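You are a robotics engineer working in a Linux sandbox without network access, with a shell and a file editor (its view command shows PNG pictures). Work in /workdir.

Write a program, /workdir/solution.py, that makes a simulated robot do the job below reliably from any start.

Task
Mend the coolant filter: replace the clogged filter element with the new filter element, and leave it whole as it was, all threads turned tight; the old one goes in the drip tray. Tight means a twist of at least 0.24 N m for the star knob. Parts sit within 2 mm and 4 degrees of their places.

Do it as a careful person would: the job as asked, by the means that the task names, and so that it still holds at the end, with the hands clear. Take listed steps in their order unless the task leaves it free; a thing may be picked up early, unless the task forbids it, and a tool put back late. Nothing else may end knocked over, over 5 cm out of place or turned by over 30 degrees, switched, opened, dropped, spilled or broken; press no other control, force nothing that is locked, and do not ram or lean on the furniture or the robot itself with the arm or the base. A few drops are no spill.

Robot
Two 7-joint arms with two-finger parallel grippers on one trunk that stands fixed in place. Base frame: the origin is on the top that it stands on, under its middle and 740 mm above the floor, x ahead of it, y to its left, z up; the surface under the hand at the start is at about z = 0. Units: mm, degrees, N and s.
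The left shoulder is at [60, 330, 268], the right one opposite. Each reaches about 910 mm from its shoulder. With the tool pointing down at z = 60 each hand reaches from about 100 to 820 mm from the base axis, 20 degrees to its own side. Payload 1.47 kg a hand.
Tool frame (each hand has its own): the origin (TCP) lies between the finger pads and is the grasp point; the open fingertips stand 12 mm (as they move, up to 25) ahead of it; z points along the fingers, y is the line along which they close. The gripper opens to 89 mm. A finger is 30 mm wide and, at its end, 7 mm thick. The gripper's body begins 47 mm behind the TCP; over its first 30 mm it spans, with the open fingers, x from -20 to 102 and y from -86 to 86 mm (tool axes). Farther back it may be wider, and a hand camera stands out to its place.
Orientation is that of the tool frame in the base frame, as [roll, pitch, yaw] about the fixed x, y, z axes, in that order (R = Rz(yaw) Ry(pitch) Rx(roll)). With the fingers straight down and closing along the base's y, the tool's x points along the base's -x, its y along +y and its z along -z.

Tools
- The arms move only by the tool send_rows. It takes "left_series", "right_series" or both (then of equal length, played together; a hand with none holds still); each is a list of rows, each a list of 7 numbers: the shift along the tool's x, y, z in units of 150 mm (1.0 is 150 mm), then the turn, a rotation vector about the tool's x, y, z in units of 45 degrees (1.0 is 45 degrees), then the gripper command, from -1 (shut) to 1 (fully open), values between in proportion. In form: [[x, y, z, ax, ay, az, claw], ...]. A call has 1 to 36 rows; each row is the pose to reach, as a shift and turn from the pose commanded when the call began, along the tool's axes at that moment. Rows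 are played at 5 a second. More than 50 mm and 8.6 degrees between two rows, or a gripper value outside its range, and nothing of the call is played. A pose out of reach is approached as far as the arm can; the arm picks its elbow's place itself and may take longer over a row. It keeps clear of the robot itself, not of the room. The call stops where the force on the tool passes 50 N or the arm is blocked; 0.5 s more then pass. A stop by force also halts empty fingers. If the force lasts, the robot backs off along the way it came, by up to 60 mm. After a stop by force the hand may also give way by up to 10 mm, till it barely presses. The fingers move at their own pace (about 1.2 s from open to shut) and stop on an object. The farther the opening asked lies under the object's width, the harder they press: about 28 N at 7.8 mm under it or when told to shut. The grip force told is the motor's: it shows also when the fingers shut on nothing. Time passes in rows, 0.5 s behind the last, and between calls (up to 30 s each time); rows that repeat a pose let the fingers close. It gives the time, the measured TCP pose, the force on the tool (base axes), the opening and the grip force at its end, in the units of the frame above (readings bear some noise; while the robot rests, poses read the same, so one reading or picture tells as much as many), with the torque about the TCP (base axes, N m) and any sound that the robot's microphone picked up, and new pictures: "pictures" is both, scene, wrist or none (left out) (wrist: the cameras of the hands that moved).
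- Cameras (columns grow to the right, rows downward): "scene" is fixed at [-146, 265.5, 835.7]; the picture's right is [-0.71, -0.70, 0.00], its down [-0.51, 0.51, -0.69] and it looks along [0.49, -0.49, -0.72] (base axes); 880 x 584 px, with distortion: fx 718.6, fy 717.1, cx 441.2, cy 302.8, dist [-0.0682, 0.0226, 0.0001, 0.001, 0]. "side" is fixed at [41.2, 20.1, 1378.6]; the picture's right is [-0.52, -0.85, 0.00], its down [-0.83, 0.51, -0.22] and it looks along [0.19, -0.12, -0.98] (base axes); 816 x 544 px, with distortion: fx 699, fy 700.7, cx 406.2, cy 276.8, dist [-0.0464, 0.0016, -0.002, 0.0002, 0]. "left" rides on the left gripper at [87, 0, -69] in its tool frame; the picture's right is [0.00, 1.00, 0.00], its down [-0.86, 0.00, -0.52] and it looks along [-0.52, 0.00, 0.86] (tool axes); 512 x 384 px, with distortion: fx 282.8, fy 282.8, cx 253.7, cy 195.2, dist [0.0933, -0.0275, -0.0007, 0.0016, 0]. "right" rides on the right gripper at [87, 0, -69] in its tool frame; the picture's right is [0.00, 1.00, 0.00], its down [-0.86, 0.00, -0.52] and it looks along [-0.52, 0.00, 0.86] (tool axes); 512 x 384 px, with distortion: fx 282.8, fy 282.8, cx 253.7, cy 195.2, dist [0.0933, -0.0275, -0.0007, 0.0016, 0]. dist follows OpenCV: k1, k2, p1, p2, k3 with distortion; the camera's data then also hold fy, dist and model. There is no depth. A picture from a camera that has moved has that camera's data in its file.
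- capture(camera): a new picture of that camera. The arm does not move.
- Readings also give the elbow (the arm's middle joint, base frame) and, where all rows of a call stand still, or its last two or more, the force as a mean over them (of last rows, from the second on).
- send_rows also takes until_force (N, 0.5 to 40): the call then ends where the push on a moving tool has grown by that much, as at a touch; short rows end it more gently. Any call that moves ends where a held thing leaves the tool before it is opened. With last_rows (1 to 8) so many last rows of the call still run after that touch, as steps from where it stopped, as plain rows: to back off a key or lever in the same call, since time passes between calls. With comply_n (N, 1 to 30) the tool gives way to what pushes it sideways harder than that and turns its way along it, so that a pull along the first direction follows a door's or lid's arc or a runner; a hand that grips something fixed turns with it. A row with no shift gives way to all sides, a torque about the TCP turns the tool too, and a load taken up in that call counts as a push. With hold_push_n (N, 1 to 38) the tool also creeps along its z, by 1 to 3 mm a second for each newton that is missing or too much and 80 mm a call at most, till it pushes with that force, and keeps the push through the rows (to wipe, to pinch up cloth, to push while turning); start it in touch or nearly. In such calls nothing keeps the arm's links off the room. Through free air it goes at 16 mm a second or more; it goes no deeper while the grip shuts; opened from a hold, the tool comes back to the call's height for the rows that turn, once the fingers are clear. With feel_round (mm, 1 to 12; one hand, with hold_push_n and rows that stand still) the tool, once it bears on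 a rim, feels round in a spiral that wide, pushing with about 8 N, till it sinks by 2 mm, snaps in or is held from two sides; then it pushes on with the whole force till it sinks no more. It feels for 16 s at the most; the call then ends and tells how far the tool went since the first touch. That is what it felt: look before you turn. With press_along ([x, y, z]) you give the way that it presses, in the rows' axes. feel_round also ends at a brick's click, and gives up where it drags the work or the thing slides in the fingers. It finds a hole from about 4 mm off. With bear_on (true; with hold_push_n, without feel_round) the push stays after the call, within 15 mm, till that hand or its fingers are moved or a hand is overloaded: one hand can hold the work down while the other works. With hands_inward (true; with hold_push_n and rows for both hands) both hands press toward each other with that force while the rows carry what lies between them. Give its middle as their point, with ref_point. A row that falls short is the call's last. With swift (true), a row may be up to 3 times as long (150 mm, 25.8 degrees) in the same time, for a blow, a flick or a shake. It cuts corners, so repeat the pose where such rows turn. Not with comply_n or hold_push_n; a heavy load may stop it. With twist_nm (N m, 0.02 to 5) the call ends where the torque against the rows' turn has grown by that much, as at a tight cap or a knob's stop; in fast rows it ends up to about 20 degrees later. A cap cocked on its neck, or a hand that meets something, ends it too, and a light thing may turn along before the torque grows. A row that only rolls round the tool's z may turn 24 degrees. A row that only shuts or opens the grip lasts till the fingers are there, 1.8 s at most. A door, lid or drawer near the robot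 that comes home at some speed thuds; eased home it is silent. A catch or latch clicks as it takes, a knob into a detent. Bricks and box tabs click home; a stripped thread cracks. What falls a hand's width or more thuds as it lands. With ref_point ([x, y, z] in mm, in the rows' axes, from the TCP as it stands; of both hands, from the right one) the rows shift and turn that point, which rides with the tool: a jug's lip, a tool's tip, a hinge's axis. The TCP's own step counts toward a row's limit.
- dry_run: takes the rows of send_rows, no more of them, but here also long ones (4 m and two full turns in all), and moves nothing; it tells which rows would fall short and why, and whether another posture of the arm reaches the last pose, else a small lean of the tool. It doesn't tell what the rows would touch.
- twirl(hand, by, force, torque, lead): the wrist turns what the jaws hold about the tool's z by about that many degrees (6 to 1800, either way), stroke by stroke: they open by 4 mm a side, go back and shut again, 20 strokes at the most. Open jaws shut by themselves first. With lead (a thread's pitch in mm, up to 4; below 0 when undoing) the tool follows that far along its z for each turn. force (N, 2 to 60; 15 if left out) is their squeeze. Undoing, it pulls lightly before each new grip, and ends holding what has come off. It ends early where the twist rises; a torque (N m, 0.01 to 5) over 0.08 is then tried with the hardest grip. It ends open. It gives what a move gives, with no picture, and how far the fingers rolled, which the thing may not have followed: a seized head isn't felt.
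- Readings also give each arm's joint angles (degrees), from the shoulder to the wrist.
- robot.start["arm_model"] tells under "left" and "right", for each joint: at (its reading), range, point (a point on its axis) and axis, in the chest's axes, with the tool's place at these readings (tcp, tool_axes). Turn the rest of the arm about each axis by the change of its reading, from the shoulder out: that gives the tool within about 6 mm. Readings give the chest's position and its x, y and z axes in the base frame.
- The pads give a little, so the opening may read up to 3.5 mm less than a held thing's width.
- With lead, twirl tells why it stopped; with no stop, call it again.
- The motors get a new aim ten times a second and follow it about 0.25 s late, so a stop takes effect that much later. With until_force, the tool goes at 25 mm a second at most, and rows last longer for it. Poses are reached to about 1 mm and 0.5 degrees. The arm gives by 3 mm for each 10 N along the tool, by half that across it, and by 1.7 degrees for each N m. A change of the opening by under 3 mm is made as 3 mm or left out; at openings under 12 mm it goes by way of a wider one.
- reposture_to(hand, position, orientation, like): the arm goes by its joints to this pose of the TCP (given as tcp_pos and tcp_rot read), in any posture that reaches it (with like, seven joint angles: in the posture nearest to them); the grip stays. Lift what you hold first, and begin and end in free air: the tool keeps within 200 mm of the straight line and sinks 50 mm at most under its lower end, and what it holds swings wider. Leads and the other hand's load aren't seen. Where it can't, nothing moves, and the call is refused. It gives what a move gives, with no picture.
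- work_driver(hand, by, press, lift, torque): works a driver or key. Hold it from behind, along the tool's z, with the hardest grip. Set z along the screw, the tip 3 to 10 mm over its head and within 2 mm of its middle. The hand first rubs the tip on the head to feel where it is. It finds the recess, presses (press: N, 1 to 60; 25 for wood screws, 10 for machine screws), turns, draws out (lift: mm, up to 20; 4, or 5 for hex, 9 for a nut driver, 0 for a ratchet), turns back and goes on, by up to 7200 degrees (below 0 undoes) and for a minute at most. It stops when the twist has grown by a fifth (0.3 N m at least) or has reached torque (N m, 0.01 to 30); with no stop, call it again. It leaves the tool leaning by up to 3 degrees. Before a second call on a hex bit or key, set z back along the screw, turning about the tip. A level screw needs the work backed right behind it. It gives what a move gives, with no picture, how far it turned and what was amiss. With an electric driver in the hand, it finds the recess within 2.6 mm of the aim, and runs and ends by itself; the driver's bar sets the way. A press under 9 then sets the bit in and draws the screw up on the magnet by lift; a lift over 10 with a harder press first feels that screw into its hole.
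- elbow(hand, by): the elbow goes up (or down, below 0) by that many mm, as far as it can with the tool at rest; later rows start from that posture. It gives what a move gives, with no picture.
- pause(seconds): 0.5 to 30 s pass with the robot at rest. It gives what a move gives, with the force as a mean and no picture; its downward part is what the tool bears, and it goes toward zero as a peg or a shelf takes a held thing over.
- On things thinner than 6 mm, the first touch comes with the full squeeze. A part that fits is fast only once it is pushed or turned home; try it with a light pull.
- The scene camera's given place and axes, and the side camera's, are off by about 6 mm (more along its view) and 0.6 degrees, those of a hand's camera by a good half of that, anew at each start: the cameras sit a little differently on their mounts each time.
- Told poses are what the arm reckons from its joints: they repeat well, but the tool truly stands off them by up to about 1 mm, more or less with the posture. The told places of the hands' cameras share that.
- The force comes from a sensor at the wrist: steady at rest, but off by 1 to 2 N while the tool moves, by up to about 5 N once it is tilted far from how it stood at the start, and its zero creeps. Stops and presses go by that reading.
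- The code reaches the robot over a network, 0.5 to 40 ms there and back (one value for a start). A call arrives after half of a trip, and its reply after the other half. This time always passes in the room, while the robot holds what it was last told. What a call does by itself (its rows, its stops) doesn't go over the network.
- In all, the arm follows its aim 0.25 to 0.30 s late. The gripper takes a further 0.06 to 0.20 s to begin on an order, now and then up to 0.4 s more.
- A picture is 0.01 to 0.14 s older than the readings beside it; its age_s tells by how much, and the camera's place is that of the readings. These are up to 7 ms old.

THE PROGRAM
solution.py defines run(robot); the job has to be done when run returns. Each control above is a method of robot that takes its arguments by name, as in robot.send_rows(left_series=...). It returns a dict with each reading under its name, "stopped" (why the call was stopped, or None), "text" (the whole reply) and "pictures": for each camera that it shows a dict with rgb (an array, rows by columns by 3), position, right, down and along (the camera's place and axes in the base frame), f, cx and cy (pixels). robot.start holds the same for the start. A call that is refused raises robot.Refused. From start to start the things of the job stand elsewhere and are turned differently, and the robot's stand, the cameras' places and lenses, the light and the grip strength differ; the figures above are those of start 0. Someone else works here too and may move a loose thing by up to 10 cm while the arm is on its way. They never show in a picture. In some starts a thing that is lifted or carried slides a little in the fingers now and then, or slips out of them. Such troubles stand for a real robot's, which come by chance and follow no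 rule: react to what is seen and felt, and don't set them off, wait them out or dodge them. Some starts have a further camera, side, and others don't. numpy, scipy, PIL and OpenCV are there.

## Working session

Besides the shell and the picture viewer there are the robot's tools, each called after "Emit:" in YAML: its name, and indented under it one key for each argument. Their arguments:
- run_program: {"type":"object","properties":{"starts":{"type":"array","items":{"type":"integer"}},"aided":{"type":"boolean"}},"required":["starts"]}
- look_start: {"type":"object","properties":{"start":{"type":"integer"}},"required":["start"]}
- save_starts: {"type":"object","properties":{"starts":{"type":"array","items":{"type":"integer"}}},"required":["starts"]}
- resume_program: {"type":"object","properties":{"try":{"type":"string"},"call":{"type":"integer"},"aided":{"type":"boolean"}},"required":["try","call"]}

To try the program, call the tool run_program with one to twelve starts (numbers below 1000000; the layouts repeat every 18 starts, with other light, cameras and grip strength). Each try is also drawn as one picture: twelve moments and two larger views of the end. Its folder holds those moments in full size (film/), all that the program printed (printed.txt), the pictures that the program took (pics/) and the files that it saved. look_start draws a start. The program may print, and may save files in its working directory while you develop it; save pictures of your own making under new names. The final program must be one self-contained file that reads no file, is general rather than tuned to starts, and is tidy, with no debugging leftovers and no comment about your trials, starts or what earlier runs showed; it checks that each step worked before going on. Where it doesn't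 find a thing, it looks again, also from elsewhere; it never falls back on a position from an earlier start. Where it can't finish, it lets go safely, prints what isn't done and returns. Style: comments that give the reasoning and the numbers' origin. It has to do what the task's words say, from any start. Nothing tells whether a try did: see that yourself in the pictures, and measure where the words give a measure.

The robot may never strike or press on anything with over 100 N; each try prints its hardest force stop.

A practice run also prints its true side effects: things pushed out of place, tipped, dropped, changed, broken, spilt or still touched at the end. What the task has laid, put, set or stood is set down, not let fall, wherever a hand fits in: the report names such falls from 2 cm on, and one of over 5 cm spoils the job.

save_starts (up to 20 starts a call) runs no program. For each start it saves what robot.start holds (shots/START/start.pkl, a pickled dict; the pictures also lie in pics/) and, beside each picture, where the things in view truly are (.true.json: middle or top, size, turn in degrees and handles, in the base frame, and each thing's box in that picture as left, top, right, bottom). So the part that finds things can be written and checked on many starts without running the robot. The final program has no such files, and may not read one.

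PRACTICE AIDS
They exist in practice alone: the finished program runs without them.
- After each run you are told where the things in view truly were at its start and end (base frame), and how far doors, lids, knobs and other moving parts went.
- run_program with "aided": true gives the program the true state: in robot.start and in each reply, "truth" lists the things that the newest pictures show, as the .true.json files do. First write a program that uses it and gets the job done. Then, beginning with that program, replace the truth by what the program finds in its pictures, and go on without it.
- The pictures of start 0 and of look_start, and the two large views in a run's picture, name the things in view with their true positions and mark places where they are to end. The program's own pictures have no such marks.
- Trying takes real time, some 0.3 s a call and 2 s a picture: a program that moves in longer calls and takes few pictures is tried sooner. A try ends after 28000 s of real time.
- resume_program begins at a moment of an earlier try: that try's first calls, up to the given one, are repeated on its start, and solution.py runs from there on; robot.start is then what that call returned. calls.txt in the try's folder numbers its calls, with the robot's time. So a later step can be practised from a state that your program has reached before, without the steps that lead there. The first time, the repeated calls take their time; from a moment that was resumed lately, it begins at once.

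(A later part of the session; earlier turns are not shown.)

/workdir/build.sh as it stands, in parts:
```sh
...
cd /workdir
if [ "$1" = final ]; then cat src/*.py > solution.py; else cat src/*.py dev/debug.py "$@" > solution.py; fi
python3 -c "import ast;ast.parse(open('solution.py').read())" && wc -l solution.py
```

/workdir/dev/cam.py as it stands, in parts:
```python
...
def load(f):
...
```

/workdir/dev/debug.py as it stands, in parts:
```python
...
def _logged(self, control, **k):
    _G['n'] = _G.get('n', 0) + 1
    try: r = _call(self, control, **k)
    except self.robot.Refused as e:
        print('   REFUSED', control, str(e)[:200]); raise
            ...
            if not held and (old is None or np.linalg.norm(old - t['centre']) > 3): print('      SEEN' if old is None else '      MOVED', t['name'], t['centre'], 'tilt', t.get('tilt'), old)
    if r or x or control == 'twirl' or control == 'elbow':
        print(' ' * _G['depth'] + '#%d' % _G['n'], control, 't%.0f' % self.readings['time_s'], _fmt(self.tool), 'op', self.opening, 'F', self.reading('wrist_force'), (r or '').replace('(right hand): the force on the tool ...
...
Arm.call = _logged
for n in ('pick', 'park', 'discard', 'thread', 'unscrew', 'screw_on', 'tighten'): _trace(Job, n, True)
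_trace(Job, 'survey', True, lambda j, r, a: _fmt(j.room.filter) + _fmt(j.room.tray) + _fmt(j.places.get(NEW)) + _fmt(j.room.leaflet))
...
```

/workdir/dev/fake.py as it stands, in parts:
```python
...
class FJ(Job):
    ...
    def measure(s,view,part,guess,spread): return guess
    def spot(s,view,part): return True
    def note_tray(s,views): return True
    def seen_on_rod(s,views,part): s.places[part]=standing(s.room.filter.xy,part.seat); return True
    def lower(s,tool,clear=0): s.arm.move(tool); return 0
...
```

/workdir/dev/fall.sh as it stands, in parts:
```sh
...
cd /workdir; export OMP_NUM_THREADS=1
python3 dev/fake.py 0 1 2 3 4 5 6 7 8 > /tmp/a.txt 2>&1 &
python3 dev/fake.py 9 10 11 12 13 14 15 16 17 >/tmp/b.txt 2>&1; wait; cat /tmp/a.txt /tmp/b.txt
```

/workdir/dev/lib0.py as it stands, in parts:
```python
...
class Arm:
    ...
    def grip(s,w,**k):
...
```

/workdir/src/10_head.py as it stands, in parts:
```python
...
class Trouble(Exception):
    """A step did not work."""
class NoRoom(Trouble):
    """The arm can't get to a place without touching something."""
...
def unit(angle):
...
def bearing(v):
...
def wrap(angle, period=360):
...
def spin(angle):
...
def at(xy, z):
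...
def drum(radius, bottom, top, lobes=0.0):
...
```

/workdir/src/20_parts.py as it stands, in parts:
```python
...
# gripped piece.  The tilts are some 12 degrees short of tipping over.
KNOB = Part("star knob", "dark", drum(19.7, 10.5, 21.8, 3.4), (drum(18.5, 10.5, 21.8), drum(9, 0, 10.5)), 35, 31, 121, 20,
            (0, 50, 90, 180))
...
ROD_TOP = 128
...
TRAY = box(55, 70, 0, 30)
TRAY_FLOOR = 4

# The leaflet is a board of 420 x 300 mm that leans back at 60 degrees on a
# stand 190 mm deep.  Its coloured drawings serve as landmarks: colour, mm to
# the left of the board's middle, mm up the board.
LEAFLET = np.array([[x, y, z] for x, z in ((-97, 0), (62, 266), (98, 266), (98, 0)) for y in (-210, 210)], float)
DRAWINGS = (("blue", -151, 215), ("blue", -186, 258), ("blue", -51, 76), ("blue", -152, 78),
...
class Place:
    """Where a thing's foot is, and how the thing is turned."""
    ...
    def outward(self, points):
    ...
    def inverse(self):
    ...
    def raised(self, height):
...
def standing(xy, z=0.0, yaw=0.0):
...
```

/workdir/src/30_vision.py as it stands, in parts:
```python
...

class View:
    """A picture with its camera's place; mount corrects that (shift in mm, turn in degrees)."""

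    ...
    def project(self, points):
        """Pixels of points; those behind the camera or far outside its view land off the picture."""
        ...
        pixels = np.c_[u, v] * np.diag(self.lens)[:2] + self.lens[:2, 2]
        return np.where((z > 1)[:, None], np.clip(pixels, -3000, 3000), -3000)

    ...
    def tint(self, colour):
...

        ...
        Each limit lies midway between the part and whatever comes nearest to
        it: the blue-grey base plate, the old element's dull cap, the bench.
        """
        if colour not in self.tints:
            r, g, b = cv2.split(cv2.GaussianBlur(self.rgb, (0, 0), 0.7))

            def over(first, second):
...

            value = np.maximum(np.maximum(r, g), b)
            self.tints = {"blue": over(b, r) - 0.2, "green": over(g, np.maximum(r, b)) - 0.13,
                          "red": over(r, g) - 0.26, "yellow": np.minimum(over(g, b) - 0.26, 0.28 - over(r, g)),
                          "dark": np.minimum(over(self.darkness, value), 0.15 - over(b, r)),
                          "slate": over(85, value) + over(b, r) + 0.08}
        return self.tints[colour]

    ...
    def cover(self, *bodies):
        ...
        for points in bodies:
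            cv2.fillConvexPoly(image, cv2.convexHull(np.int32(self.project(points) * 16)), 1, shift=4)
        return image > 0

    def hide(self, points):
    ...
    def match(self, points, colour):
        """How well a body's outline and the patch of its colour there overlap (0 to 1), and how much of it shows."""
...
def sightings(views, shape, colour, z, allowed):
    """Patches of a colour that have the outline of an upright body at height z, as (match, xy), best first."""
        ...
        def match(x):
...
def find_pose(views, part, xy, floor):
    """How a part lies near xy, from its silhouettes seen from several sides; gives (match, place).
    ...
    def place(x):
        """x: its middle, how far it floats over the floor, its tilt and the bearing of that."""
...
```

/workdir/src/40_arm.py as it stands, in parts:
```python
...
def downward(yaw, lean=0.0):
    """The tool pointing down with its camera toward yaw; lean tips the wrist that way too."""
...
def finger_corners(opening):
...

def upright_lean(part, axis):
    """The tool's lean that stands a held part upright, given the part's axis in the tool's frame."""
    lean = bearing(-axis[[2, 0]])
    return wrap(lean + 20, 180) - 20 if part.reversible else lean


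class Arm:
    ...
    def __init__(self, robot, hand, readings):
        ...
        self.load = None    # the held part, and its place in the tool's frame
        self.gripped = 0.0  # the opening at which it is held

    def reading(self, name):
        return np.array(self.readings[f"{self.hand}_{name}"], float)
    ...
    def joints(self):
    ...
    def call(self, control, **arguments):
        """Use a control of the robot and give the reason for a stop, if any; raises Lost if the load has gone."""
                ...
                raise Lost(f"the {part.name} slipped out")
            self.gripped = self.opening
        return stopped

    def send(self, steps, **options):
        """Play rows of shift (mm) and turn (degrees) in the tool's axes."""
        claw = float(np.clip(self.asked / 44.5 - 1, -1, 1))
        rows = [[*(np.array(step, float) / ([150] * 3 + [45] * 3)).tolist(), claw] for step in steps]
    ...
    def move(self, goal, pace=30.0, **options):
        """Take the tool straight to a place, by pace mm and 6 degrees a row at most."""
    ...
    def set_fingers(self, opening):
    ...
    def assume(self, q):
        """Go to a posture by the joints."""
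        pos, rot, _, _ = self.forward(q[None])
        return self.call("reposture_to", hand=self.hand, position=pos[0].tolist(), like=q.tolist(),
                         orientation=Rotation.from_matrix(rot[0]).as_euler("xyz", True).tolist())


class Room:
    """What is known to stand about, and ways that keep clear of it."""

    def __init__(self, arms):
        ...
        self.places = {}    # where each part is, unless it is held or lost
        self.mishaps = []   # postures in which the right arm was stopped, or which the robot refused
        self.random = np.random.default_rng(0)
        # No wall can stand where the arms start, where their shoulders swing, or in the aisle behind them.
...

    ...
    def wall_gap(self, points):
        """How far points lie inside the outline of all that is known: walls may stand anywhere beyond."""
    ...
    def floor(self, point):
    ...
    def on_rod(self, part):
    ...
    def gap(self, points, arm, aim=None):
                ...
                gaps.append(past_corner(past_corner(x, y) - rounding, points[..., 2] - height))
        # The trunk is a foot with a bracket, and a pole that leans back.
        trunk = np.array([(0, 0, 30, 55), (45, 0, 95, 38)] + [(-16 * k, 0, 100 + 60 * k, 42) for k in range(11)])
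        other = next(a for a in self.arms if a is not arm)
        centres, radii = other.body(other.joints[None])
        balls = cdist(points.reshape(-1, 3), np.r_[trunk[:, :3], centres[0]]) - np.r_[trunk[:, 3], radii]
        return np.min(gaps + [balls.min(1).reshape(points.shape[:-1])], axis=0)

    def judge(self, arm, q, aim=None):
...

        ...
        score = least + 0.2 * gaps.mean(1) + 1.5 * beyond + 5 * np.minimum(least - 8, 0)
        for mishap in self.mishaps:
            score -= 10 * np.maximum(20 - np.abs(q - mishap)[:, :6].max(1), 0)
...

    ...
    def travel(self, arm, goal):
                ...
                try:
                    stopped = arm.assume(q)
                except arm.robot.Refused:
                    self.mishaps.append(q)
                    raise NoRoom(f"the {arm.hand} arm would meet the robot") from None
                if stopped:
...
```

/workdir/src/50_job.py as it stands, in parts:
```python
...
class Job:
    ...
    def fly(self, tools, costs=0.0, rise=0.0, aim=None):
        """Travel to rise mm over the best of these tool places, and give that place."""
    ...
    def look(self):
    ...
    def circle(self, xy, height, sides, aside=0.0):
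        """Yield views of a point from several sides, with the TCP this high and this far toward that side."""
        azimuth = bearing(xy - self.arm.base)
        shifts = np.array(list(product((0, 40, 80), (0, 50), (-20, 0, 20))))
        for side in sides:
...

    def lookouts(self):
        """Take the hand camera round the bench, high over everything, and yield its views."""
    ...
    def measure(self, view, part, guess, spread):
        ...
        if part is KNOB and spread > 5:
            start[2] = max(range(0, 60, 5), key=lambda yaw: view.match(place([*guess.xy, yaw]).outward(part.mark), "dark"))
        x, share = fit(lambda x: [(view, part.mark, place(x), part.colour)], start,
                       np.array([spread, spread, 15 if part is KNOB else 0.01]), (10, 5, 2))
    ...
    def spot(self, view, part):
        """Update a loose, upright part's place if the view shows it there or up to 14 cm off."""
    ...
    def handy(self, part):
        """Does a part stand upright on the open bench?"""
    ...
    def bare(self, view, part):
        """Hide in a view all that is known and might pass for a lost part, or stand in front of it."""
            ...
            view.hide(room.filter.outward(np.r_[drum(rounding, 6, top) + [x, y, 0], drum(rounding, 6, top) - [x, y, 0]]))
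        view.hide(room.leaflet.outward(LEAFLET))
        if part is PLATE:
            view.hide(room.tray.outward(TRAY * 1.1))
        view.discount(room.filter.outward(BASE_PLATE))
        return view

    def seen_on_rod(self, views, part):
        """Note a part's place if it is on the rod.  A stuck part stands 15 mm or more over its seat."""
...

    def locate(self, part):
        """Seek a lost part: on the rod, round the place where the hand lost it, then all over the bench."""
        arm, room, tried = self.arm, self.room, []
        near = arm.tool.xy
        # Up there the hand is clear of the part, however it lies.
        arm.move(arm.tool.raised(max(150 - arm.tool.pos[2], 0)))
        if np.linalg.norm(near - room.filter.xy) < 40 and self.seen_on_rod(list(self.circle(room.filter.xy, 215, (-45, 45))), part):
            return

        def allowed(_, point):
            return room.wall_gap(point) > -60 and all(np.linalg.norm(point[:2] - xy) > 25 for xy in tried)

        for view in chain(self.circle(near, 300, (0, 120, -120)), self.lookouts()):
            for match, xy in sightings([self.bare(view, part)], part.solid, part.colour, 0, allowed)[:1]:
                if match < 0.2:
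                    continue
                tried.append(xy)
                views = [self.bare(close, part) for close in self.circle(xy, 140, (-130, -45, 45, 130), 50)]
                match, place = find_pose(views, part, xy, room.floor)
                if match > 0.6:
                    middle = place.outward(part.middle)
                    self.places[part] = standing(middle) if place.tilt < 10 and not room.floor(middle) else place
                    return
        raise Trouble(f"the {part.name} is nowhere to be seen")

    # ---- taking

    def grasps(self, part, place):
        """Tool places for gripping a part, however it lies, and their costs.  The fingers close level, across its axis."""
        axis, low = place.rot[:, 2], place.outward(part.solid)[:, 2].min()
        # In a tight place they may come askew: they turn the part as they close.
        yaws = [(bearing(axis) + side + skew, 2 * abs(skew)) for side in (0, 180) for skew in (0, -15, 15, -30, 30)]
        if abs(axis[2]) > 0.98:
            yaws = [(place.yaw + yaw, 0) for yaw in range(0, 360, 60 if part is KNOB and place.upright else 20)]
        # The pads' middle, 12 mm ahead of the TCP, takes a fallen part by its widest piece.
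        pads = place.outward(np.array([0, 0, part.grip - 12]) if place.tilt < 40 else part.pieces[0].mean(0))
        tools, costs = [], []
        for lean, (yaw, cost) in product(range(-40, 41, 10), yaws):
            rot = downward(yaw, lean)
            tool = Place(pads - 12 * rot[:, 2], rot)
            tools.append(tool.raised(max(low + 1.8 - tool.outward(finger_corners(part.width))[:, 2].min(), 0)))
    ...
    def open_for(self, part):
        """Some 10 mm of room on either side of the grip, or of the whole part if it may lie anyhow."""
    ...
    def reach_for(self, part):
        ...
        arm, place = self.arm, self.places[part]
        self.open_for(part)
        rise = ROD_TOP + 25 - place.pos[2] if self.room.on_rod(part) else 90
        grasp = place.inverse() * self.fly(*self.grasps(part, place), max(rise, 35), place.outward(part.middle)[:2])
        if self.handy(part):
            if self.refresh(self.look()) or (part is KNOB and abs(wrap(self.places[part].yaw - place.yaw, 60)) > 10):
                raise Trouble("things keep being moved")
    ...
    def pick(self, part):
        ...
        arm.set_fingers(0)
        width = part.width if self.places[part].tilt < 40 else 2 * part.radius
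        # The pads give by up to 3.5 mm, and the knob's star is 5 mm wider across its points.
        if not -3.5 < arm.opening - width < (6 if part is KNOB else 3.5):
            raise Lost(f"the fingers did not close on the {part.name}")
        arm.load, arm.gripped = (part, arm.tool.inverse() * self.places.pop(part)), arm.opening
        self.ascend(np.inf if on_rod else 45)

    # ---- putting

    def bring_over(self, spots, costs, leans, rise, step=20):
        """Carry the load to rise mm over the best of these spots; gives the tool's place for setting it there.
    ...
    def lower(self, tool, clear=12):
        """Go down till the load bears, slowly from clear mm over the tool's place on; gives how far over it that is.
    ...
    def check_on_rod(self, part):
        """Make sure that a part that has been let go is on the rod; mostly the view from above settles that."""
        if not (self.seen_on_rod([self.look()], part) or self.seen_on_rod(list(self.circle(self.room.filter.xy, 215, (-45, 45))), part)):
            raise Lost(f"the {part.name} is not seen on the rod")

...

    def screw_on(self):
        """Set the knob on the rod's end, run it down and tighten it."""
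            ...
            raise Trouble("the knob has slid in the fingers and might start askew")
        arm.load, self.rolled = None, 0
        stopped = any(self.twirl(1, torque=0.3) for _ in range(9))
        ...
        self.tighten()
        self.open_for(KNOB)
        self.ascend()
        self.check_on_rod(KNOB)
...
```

View /workdir/v/a.png

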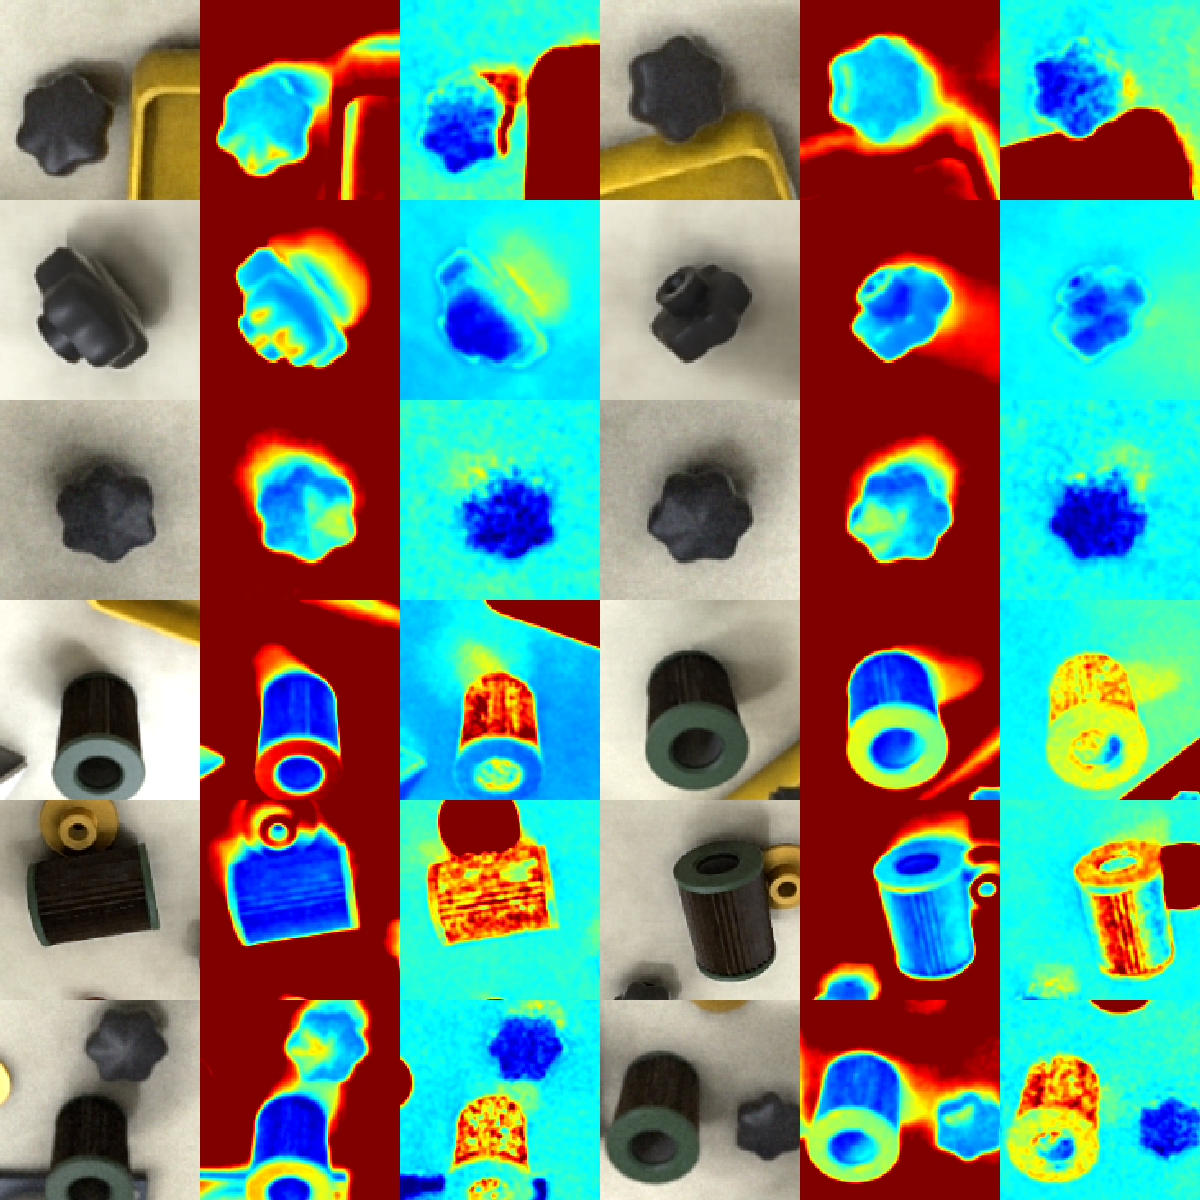

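```bash
cd /workdir && python3 - <<'E'
def rep(a,b):
    global s
    assert s.count(a)==1,(s.count(a),a)
    s=s.replace(a,b)
p='src/30_vision.py'; s=open(p).read()
rep('''            self.tints = {"blue": over(b, r) - 0.2, "green": over(g, np.maximum(r, b)) - 0.13,
                          "red": over(r, g) - 0.26, "yellow": np.minimum(over(g, b) - 0.26, 0.28 - over(r, g)),
                          "dark": np.minimum(over(self.darkness, value), 0.15 - over(b, r)),
                          "slate": over(85, value) + over(b, r) + 0.08}
''','''            dark, warm = np.minimum(over(self.darkness, value), 0.15 - over(b, r)), over(g, b)
            self.tints = {"blue": over(b, r) - 0.2, "green": over(g, np.maximum(r, b)) - 0.13,
                          "red": over(r, g) - 0.26, "yellow": np.minimum(warm - 0.26, 0.28 - over(r, g)),
                          "dark": np.minimum(dark, 0.36 - warm), "black": dark - 4 * np.maximum(warm - 0.02, 0),
                          "slate": over(85, value) + over(b, r) + 0.08}
''')
rep('''it: the blue-grey base plate, the old element's dull cap, the bench.
''','''it: the blue-grey base plate, the old element's dull cap, the bench.
        Shadows are as dark as the black knob, but they take on the bench's yellow.
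''')
open(p,'w').write(s)
p='src/20_parts.py'; s=open(p).read()
rep('"star knob", "dark"','"star knob", "black"')
open(p,'w').write(s)
p='src/50_job.py'; s=open(p).read()
rep('''            start[2] = max(range(0, 60, 5), key=lambda yaw: view.match(place([*guess.xy, yaw]).outward(part.mark), "dark"))
''','''            start[2] = max(range(0, 60, 5), key=lambda yaw: view.match(place([*guess.xy, yaw]).outward(part.mark), part.colour))
''')
open(p,'w').write(s)
E
python3 dev/t_pose.py 'runs/021_start10[14]/pose*.pkl' 'runs/020_start17/pose[3-8].pkl' 'runs/021_start103/pose?.pkl' 'runs/021_start107/pose*.pkl' | cut -c1-120; python3 dev/v_pose.py runs/021_start103/pose1.pkl runs/021_start104/pose{3,4}.pkl runs/020_start17/pose3.pkl
```

```text
020_start17/pose3.pkl KNOB 4 m 0.89 tilt 0 az 50 mid [ 411.4 -322.6   10. ] TRUE [411.0, -322.0, 11.0] 0 0.9s
020_start17/pose4.pkl KNOB 4 m 0.88 tilt 180 az -160 mid [ 503.7 -382.6   11.5] TRUE None None 1.1s
020_start17/pose5.pkl KNOB 4 m 0.89 tilt 180 az 18 mid [ 399.2 -379.9   11.7] TRUE [399.0, -380.0, 11.0] 180 1.1s
020_start17/pose6.pkl KNOB 4 m 0.89 tilt 180 az -167 mid [ 420.8 -349.3   11.3] TRUE None None 1.2s
020_start17/pose7.pkl KNOB 4 m 0.89 tilt 180 az 135 mid [ 394.7 -357.7   11.5] TRUE None None 1.1s
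020_start17/pose8.pkl KNOB 4 m 0.88 tilt 50 az -27 mid [ 483.4 -370.8   12.8] TRUE [484.0, -371.0, 14.0] 51 1.1s
021_start101/pose1.pkl OLD 4 m 0.41 tilt 90 az -100 mid [-183.5 -378.    21. ] TRUE None None 0.7s
021_start101/pose2.pkl OLD 4 m 0.80 tilt 0 az -167 mid [ 394.5 -330.2   27.7] TRUE [391.0, -330.0, 28.0] 0 0.5s
021_start101/pose3.pkl OLD 4 m 0.32 tilt 90 az 63 mid [-174.3 -427.7   20.2] TRUE None None 0.6s
021_start101/pose4.pkl OLD 4 m 0.81 tilt 0 az 31 mid [ 320.8 -301.1   27. ] TRUE [317.0, -301.0, 28.0] 0 0.5s
021_start103/pose1.pkl KNOB 4 m 0.68 tilt 52 az 62 mid [150.6 -18.6  13.6] TRUE [152.0, -19.0, 14.0] 51 1.1s
021_start103/pose2.pkl KNOB 0 m 0.00 None TRUE [152.0, -19.0, 14.0] 51 0.0s
021_start103/pose3.pkl KNOB 3 m 0.51 tilt 180 az 64 mid [160.1 122.   15.6] TRUE [152.0, -19.0, 14.0] 51 0.8s
021_start103/pose4.pkl KNOB 2 m 0.46 tilt 121 az 92 mid [ 564.6 -509.9   22. ] TRUE [152.0, -19.0, 14.0] 51 0.7s
021_start103/pose5.pkl KNOB 2 m 0.31 tilt 50 az -7 mid [ 2.9 -3.7 14.8] TRUE [152.0, -19.0, 14.0] 51 0.6s
021_start103/pose6.pkl KNOB 1 m 0.00 None TRUE [152.0, -19.0, 14.0] 51 0.0s
021_start103/pose7.pkl KNOB 2 m 0.33 tilt 90 az 84 mid [ 275.  -517.9   18.4] TRUE [152.0, -19.0, 14.0] 51 0.6s
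021_start103/pose8.pkl KNOB 1 m 0.00 None TRUE [152.0, -19.0, 14.0] 51 0.0s
021_start103/pose9.pkl KNOB 3 m 0.26 tilt 50 az -11 mid [-44.1 -21.8  14.8] TRUE [152.0, -19.0, 14.0] 51 0.8s
021_start104/pose1.pkl KNOB 4 m 0.86 tilt 0 az -45 mid [289.7 -61.3  10.1] TRUE [290.0, -60.0, 11.0] 0 0.9s
021_start104/pose2.pkl KNOB 4 m 0.83 tilt 180 az 165 mid [221.9  55.3  11.1] TRUE [222.0, 56.0, 11.0] 180 0.8s
021_start104/pose3.pkl KNOB 4 m 0.85 tilt 90 az -27 mid [307.2 -60.5  17.3] TRUE [309.0, -60.0, 17.0] 90 0.8s
021_start104/pose4.pkl KNOB 4 m 0.84 tilt 90 az -24 mid [312.2 -63.2  17.8] TRUE [314.0, -63.0, 17.0] 90 0.6s
021_start104/pose5.pkl KNOB 4 m 0.85 tilt 51 az 87 mid [206.2 -25.1  13.7] TRUE [207.0, -23.0, 14.0] 51 0.8s
021_start104/pose6.pkl KNOB 3 m 0.82 tilt 180 az 19 mid [ 108.7 -127.7   11.4] TRUE [109.0, -126.0, 11.0] 180 0.6s
021_start104/pose7.pkl KNOB 4 m 0.79 tilt 90 az 150 mid [201.6 -21.1  17.2] TRUE [201.0, -19.0, 17.0] 90 1.0s
021_start107/pose1.pkl OLD 4 m 0.32 tilt 90 az 112 mid [ 189.8 -673.2   20.7] TRUE None None 0.6s
021_start107/pose2.pkl OLD 4 m 0.93 tilt 90 az -129 mid [ 487.9 -363.5   20.3] TRUE [488.0, -363.0, 21.0] 90 0.7s
runs/021_start103/pose1.pkl 0.68 52
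runs/021_start104/pose3.pkl 0.85 90
runs/021_start104/pose4.pkl 0.84 90
runs/020_start17/pose3.pkl 0.89 0
```

View /workdir/v/a.png

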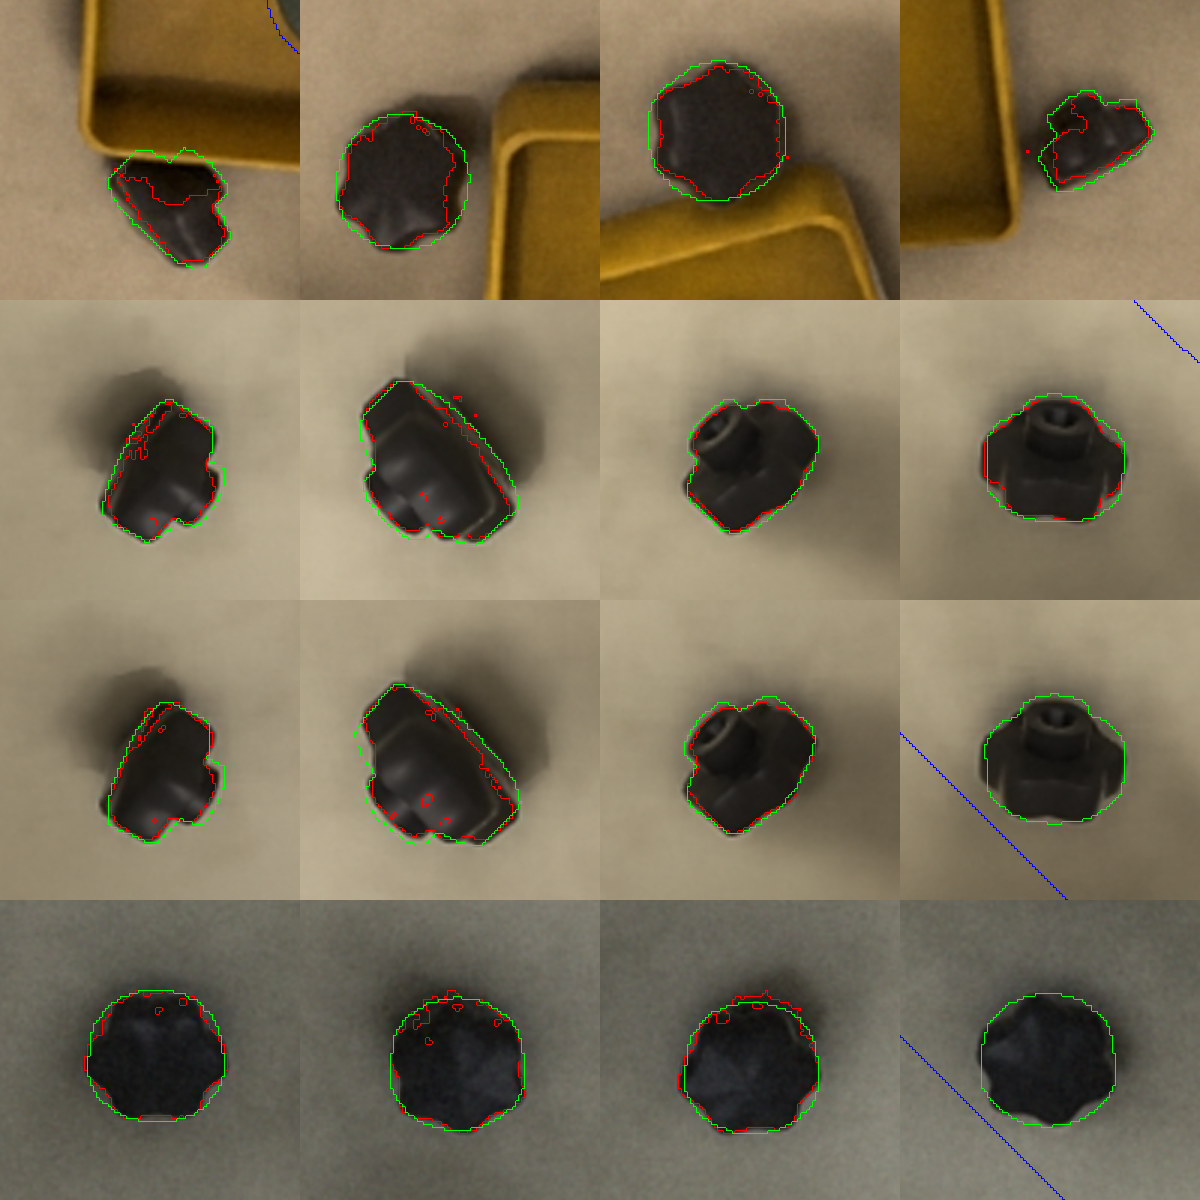

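```bash
cd /workdir && python3 - <<'E'
def rep(a,b):
    global s
    assert s.count(a)==1,(s.count(a),a)
    s=s.replace(a,b)
p='src/30_vision.py'; s=open(p).read()
rep('''            self.tints = {"blue"''','''            black = dark - np.clip(4 * (warm - 0.02), 0, 0.33)
            self.tints = {"blue"''')
rep('''"black": dark - 4 * np.maximum(warm - 0.02, 0),''','''"black": np.minimum(black, 0.3 - warm),''')
rep('''            cv2.fillConvexPoly(image, cv2.convexHull(np.int32(self.project(points) * 16)), 1, shift=4)
''','''            pixels = self.project(points)
            pixels = pixels[np.abs(pixels).max(1) < FAR]
            if len(pixels) > 2:
                cv2.fillConvexPoly(image, cv2.convexHull(np.int32(pixels * 16)), 1, shift=4)
''')
rep('''np.clip(pixels, -3000, 3000), -3000)''','''np.clip(pixels, -FAR, FAR), -FAR)''')
rep('''class View:
''','''FAR = 3000  # a pixel coordinate well off any picture


class View:
''')
open(p,'w').write(s)

p='src/20_parts.py'; s=open(p).read()
rep('''for y in (-210, 210)], float)''','''for y in range(-210, 211, 30)], float)''')
rep('''TRAY_FLOOR = 4
''','''TRAY_FLOOR = 4
# The robot's trunk as balls (centre, radius): a foot, a bracket, and a pole that leans back.
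TRUNK = np.array([(0, 0, 30, 55), (45, 0, 95, 38)] + [(-16 * k, 0, 100 + 60 * k, 42) for k in range(11)], float)
''')
open(p,'w').write(s)

p='src/40_arm.py'; s=open(p).read()
rep('''        # The trunk is a foot with a bracket, and a pole that leans back.
        trunk = np.array([(0, 0, 30, 55), (45, 0, 95, 38)] + [(-16 * k, 0, 100 + 60 * k, 42) for k in range(11)])
''','')
rep('''np.r_[trunk[:, :3], centres[0]]) - np.r_[trunk[:, 3], radii]''','''np.r_[TRUNK[:, :3], centres[0]]) - np.r_[TRUNK[:, 3], radii]''')
rep('''    lean = bearing(-axis[[2, 0]])
''','''    if askew(axis):
        return 0.0
    lean = bearing(-axis[[2, 0]])
''')
rep('''def upright_lean(part, axis):''','''def askew(axis):
    """Is an axis, in the tool's frame, so far (33 degrees) out of the fingers' plane that no lean stands it up?"""
    return abs(axis[1]) > 0.55


def upright_lean(part, axis):''')
rep('''        self.gripped = 0.0  # the opening at which it is held
''','''        self.gripped = 0.0  # the opening at which it is held
        self.mishaps = []   # postures in which it was stopped, or which the robot refused
''')
rep('''        self.mishaps = []   # postures in which the right arm was stopped, or which the robot refused
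''','')
rep('''        for mishap in self.mishaps:''','''        for mishap in arm.mishaps:''')
rep('''            self.gripped = self.opening
        return stopped
''','''            self.gripped = self.opening
        if "blocked" in str(stopped) or (stopped and control == "reposture_to"):
            self.mishaps.append(self.joints)
            raise Trouble(f"the {self.hand} arm was stopped on its way")
        return stopped
''')
rep('''        return self.call("reposture_to", hand=self.hand, position=pos[0].tolist(), like=q.tolist(),
                         orientation=Rotation.from_matrix(rot[0]).as_euler("xyz", True).tolist())
''','''        try:
            self.call("reposture_to", hand=self.hand, position=pos[0].tolist(), like=q.tolist(),
                      orientation=Rotation.from_matrix(rot[0]).as_euler("xyz", True).tolist())
        except self.robot.Refused:
            self.mishaps.append(q)
            raise NoRoom(f"the {self.hand} arm would meet the robot") from None
''')
a=s.index("                try:\n                    stopped = arm.assume(q)")
s=s[:a]+"                arm.assume(q)\n\n\n"
open(p,'w').write(s)

p='src/50_job.py'; s=open(p).read()
rep('''product((0, 40, 80), (0, 50), (-20, 0, 20))''','''product((-60, 0, 40, 80), (0, 50), (-20, 0, 20))''')
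rep('''        view.hide(room.leaflet.outward(LEAFLET))
''','''        view.hide(room.leaflet.outward(LEAFLET))
        for *centre, radius in TRUNK:
            view.hide(drum(radius - 8, -30, 30) + centre)
''')
a=s.index("    def locate(self, part):"); b=s.index("    # ---- putting")
s=s[:a]+'''    def locate(self, part):
        """Seek a lost part: on the rod, round the place where the hand lost it, then all over the bench."""
        arm, room, tried = self.arm, self.room, []
        near = arm.tool.xy
        # Up there the hand is clear of the part, however it lies.
        arm.move(arm.tool.raised(max(150 - arm.tool.pos[2], 0)))
        if np.linalg.norm(near - room.filter.xy) < 40 and self.seen_on_rod(self.rod_views(), part):
            return
        for search in (self.circle(near, 300, (0, 120, -120)), self.lookouts()):
            wide = [self.bare(view, part) for view in search]
            for match, xy in sightings(wide, part.solid, part.colour, 0, lambda _, point: room.wall_gap(point) > -150)[:8]:
                if match < 0.2 or any(np.linalg.norm(xy - other) < 25 for other in tried):
                    continue
                tried.append(xy)
                close = [self.bare(view, part) for view in self.circle(xy, 140, (-130, -45, 45, 130), 50)]
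                match, place = find_pose(close if len(close) > 2 else close + wide, part, xy, room.floor)
                if match > 0.6:
                    middle = place.outward(part.middle)
                    self.places[part] = standing(middle) if place.tilt < 10 and not room.floor(middle) else place
                    room.known.append(place.outward(part.solid))
                    return
        raise Trouble(f"the {part.name} is nowhere to be seen")

    # ---- taking

    def grasps(self, part, place):
        """Tool places from which the fingers, as they are open now, close level on a part; and their costs."""
        axis, solid = place.rot[:, 2], place.outward(part.solid)
        if abs(axis[2]) > 0.98:
            yaws = [(place.yaw + yaw, 0) for yaw in range(0, 360, 60 if part is KNOB and place.upright else 20)]
        else:
            yaws = [(bearing(axis) + skew, 2 * abs(wrap(skew, 180))) for skew in range(0, 360, 15)]
        yaws = [(yaw, cost) for yaw, cost in yaws if np.ptp(solid[:, :2] @ unit(yaw + 90)) < self.arm.opening - 4]
        if not yaws:
            raise NoRoom("the hand has no room")
        # The pads' middle, 12 mm ahead of the TCP, takes a fallen part by its widest piece.
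        pads = place.outward(np.array([0, 0, part.grip - 12]) if place.tilt < 40 else part.pieces[0].mean(0))
        leans = [0] if part is KNOB and self.room.on_rod(part) else range(-40, 41, 10)
        tools, costs = [], []
        for lean, (yaw, cost) in product(leans, yaws):
            rot = downward(yaw, lean)
            tool = Place(pads - 12 * rot[:, 2], rot)
            tips = tool.outward(finger_corners(part.width))[:, 2].min()
            tools.append(tool.raised(max(solid[:, 2].min() + 1.8 - tips, 0)))
            # The less the tool has to lean to stand the part up, the better; most of all toward its camera.
            later = upright_lean(part, axis @ rot)
            cost += abs(lean) + 2 * abs(later) + 3 * max(later - 25, 0) + 5 * max(-later - 80 - part.rights / 2, 0)
            # A grip askew only serves to get a part out of a tight place.
            costs.append(cost + 600 * askew(axis @ rot))
        return tools, np.array(costs)

    def openings(self, part):
        """Some 10 mm of room on either side of the grip or of a fallen part; then less; then room for any grip."""
        upright = part in self.places and self.places[part].upright
        usual = max(part.width + 20, 2 * part.radius + (6 if upright else 20))
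        return usual, usual - 10, min(np.hypot(2 * part.radius, part.height) + 12, 89)

    def hover(self, part):
        """Bring the open hand over a part; gives the tool's place for gripping it, in the part's frame."""
        place = self.places[part]
        rise = max(ROD_TOP + 25 - place.pos[2], 35) if self.room.on_rod(part) else 90
        for opening in self.openings(part):
            self.arm.set_fingers(opening)
            try:
                return place.inverse() * self.fly(*self.grasps(part, place), rise, place.outward(part.middle)[:2])
            except NoRoom:
                continue
        raise NoRoom(f"the hand can't get at the {part.name}")

    def reach_for(self, part):
        """Bring the open fingers round a part."""
        arm, place, grasp = self.arm, self.places[part], self.hover(part)
'''+s[s.index("        if self.handy(part):\n            if self.refresh"):]
rep('''        width = part.width if self.places[part].tilt < 40 else 2 * part.radius
        # The pads give by up to 3.5 mm, and the knob's star is 5 mm wider across its points.
        if not -3.5 < arm.opening - width < (6 if part is KNOB else 3.5):
''','''        # The pads give by up to 3.5 mm, and the knob's star is 5 mm wider across its points.
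        least, most = part.width - 3.5, part.width + (6 if part is KNOB else 3.5)
        if self.places[part].tilt > 10:
            least, most = 0.6 * min(part.width, part.height), np.hypot(2 * part.radius, part.height)
        if not least < arm.opening < most:
''')
rep('''        if not (self.seen_on_rod([self.look()], part) or self.seen_on_rod(list(self.circle(self.room.filter.xy, 215, (-45, 45))), part)):
''','''        if not (self.seen_on_rod([self.look()], part) or self.seen_on_rod(self.rod_views(), part)):
''')
rep('''    def seen_on_rod(self''','''    def rod_views(self):
        return list(self.circle(self.room.filter.xy, 215, (-45, 45, 130)))

    def seen_on_rod(self''')
a=s.index("    def screw_on(self):"); b=s.index("        arm.load, self.rolled = None, 0")
s=s[:a]+'''    def start_thread(self):
        """Set the knob on the rod's end and turn it in, pressing lightly, till a light pull no longer lifts it."""
        arm = self.arm
        if arm.load[1].tilt < 177:
            raise Trouble("the knob is not held along the tool's axis")
        tool = self.bring_over([at(self.room.filter.xy, ROD_TOP)], [0], [0], 30)
        # The last joint ends at 170 degrees and needs room for 60.
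        tool = Place(tool.pos, tool.rot @ spin(min(105 - arm.joints[6], 0)))
        for _ in range(3):
            arm.move(tool.raised(12), pace=5, until_force=6)
            if self.lower(tool) > 2.5:
                raise Trouble("the knob has slid in the fingers and might start askew")
            arm.send([[0, 0, 0, 0, 0, angle] for angle in range(0, 61, 10)], hold_push_n=3)
            if arm.move(arm.tool.raised(7), pace=1, until_force=4):
                return
        raise Trouble("the knob does not catch the thread")

    def screw_on(self):
        """Start the knob on its thread, run it down and tighten it."""
        arm = self.arm
        self.start_thread()
'''+s[b:]
rep('''        self.open_for(KNOB)
''','''        arm.set_fingers(self.openings(KNOB)[0])
''')
rep('''                    self.open_for(part)
''','''                    arm.set_fingers(self.openings(part)[0])
''')
open(p,'w').write(s)
p='dev/debug.py'; s=open(p).read()
rep("'screw_on', 'tighten')","'screw_on', 'tighten', 'start_thread')")
rep("    if r or x or control == 'twirl' or control == 'elbow':","    if r or x or control == 'twirl' or control == 'elbow' or 'hold_push_n' in k:")
open(p,'w').write(s)
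p='dev/fake.py'; s=open(p).read()
rep("    def spot(s,view,part): return True\n","    def spot(s,view,part): return True\n    def start_thread(s): s.arm.move(s.bring_over([at(s.room.filter.xy, ROD_TOP)], [0], [0], 30))\n")
open(p,'w').write(s)
E
python3 dev/t_pose.py 'runs/021_start104/pose*.pkl' 'runs/020_start17/pose[3-8].pkl' 'runs/021_start103/pose[13].pkl' | cut -c1-110; cat dev/fall.sh; grep -h lastlook runs/021*/log.txt | awk '{k=$2 ($6=="None"?" none":" ok"); n[k]++; if(!(k in m)||$4<m[k])m[k]=$4; if($4>M[k])M[k]=$4} END{for(k in n)print k,n[k],m[k],M[k]}' | sort
```

```text
020_start17/pose3.pkl KNOB 4 m 0.89 tilt 0 az 50 mid [ 411.4 -322.6   10. ] TRUE [411.0, -322.0, 11.0] 0 0.9s
020_start17/pose4.pkl KNOB 4 m 0.88 tilt 180 az -160 mid [ 503.7 -382.6   11.5] TRUE None None 1.1s
020_start17/pose5.pkl KNOB 4 m 0.89 tilt 180 az 18 mid [ 399.2 -379.9   11.7] TRUE [399.0, -380.0, 11.0] 180 1
020_start17/pose6.pkl KNOB 4 m 0.89 tilt 180 az -167 mid [ 420.8 -349.3   11.3] TRUE None None 1.2s
020_start17/pose7.pkl KNOB 4 m 0.89 tilt 180 az 135 mid [ 394.7 -357.7   11.5] TRUE None None 1.1s
020_start17/pose8.pkl KNOB 4 m 0.88 tilt 50 az -27 mid [ 483.4 -370.8   12.8] TRUE [484.0, -371.0, 14.0] 51 1.
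021_start103/pose1.pkl KNOB 4 m 0.74 tilt 56 az 64 mid [150.9 -18.9  13.8] TRUE [152.0, -19.0, 14.0] 51 1.1s
021_start103/pose3.pkl KNOB 3 m 0.51 tilt 180 az 64 mid [160.1 122.   15.6] TRUE [152.0, -19.0, 14.0] 51 0.8s
021_start104/pose1.pkl KNOB 4 m 0.86 tilt 0 az -45 mid [289.7 -61.3  10.1] TRUE [290.0, -60.0, 11.0] 0 1.1s
021_start104/pose2.pkl KNOB 4 m 0.83 tilt 180 az 165 mid [221.9  55.3  11.1] TRUE [222.0, 56.0, 11.0] 180 1.1s
021_start104/pose3.pkl KNOB 4 m 0.85 tilt 90 az -27 mid [307.2 -60.5  17.3] TRUE [309.0, -60.0, 17.0] 90 1.1s
021_start104/pose4.pkl KNOB 4 m 0.84 tilt 90 az -24 mid [312.2 -63.2  17.8] TRUE [314.0, -63.0, 17.0] 90 0.8s
021_start104/pose5.pkl KNOB 4 m 0.85 tilt 51 az 87 mid [206.2 -25.1  13.7] TRUE [207.0, -23.0, 14.0] 51 1.1s
021_start104/pose6.pkl KNOB 3 m 0.82 tilt 180 az 19 mid [ 108.7 -127.7   11.4] TRUE [109.0, -126.0, 11.0] 180 
021_start104/pose7.pkl KNOB 4 m 0.79 tilt 90 az 150 mid [201.8 -21.   17.2] TRUE [201.0, -19.0, 17.0] 90 1.1s
#!/bin/bash
cd /workdir; export OMP_NUM_THREADS=1
python3 dev/fake.py 0 1 2 3 4 5 6 7 8 > /tmp/a.txt 2>&1 &
python3 dev/fake.py 9 10 11 12 13 14 15 16 17 >/tmp/b.txt 2>&1; wait; cat /tmp/a.txt /tmp/b.txt
COLLAR ok 23 0.65 0.90
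HOUSING none 1 0.00 
HOUSING ok 24 0.88 0.94
KNOB none 1 0.67 0.67
KNOB ok 23 0.75 0.92
NEW none 1 0.00 
NEW ok 12 0.60 0.83
OLD none 1 0.05 0.05
OLD ok 13 0.72 0.85
PLATE ok 23 0.84 0.93
```

```bash
cd /workdir && timeout 550 dev/fall.sh 2>&1 | cut -c1-220
```

```text
0 ok wall (80, 'carry clogged element', 'B', 21) gap  short 0 moves 45 views 3+4 kn(310,-70) co(350,-170) ho(340,-270) pl(260,110) el(481,-351) 9
1 ok wall (24, 'cal', 'R', 5) gap (9, 'carry pressure plate') short 0 moves 57 views 3+4 kn(270,-50) co(330,30) ho(180,-10) pl(360,-90) el(457,-250) 13
2 ok wall (12, 'cal', 'R', 5) gap  short 0 moves 64 views 3+4 kn(270,-50) co(190,0) ho(360,0) pl(120,110) el(446,-247) 15
3 ok wall (31, 'cal', 'R', 5) gap  short 0 moves 64 views 3+4 kn(259,-49) co(190,0) ho(349,-149) pl(339,-9) el(611,-200) 15
4 ok wall (11, 'cal', 'R', 5) gap  short 0 moves 53 views 3+4 kn(220,20) co(330,-40) ho(240,-90) pl(410,-80) el(444,-237) 11
5 ok wall (43, 'cal', 'R', 5) gap  short 0 moves 64 views 3+4 kn(310,-90) co(330,50) ho(120,110) pl(340,140) el(449,-217) 14
6 ok wall (127, 'idle', 'B', 21) gap  short 0 moves 47 views 3+4 kn(320,-90) co(210,80) ho(320,-200) pl(290,-10) el(379,-391) el(180,-60)L 8
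7 ok wall (54, 'cal', 'R', 5) gap  short 0 moves 66 views 3+4 kn(340,-50) co(320,-140) ho(110,110) pl(400,-300) el(469,-108) 13
8 ok wall (170, 'idle', 'B', 1) gap (11, 'carry pressure plate') short 0 moves 52 views 3+4 kn(410,-100) co(290,-70) ho(400,-400) pl(310,20) el(524,-274) 12
9 ok wall (101, 'carry clogged element', 'B', 21) gap  short 0 moves 58 views 3+4 kn(320,-90) co(360,-180) ho(290,-10) pl(250,-150) el(459,-401) el(180,-9)L 12
10 ok wall (154, 'pick new element', 'B', 21) gap  short 0 moves 58 views 3+4 kn(440,-400) co(390,-70) ho(460,-150) pl(280,-70) el(770,-332) 13
11 ok wall (154, 'idle', 'B', 21) gap (10, 'carry pressure plate') short 0 moves 45 views 3+4 kn(330,-120) co(200,60) ho(310,-20) pl(340,-220) el(377,-464) el(180,-110)L 9
12 ok wall (-12, 'cal', 'R', 6) gap (10, 'carry pressure plate') short 0 moves 55 views 3+4 kn(120,110) co(330,-60) ho(200,180) pl(320,-210) el(549,-333) 14
13 ok wall (22, 'carry pressure plate', 'B', 18) gap  short 0 moves 70 views 3+4 kn(300,-50) co(340,-130) ho(400,-289) pl(530,-250) el(170,-114) 14
14 ok wall (-6, 'pick filter housing', 'R', 12) gap (4, 'cal') short 0 moves 94 views 3+4 kn(360,-160) co(280,-160) ho(360,-410) pl(380,-90) el(270,-286) el(80,190)L pl(80,190)L 18
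15 ok wall (20, 'cal', 'R', 6) gap  short 0 moves 54 views 3+4 kn(310,-70) co(330,-170) ho(190,120) pl(280,10) el(472,-241) 11
16 ok wall (113, 'cal', 'R', 27) gap  short 0 moves 57 views 3+4 kn(310,-20) co(220,170) ho(300,70) pl(320,-120) el(396,-367) 11
17 ok wall (120, 'idle', 'B', 1) gap  short 0 moves 53 views 3+4 kn(400,-380) co(420,-280) ho(350,-520) pl(500,-360) el(735,-401) 10
```

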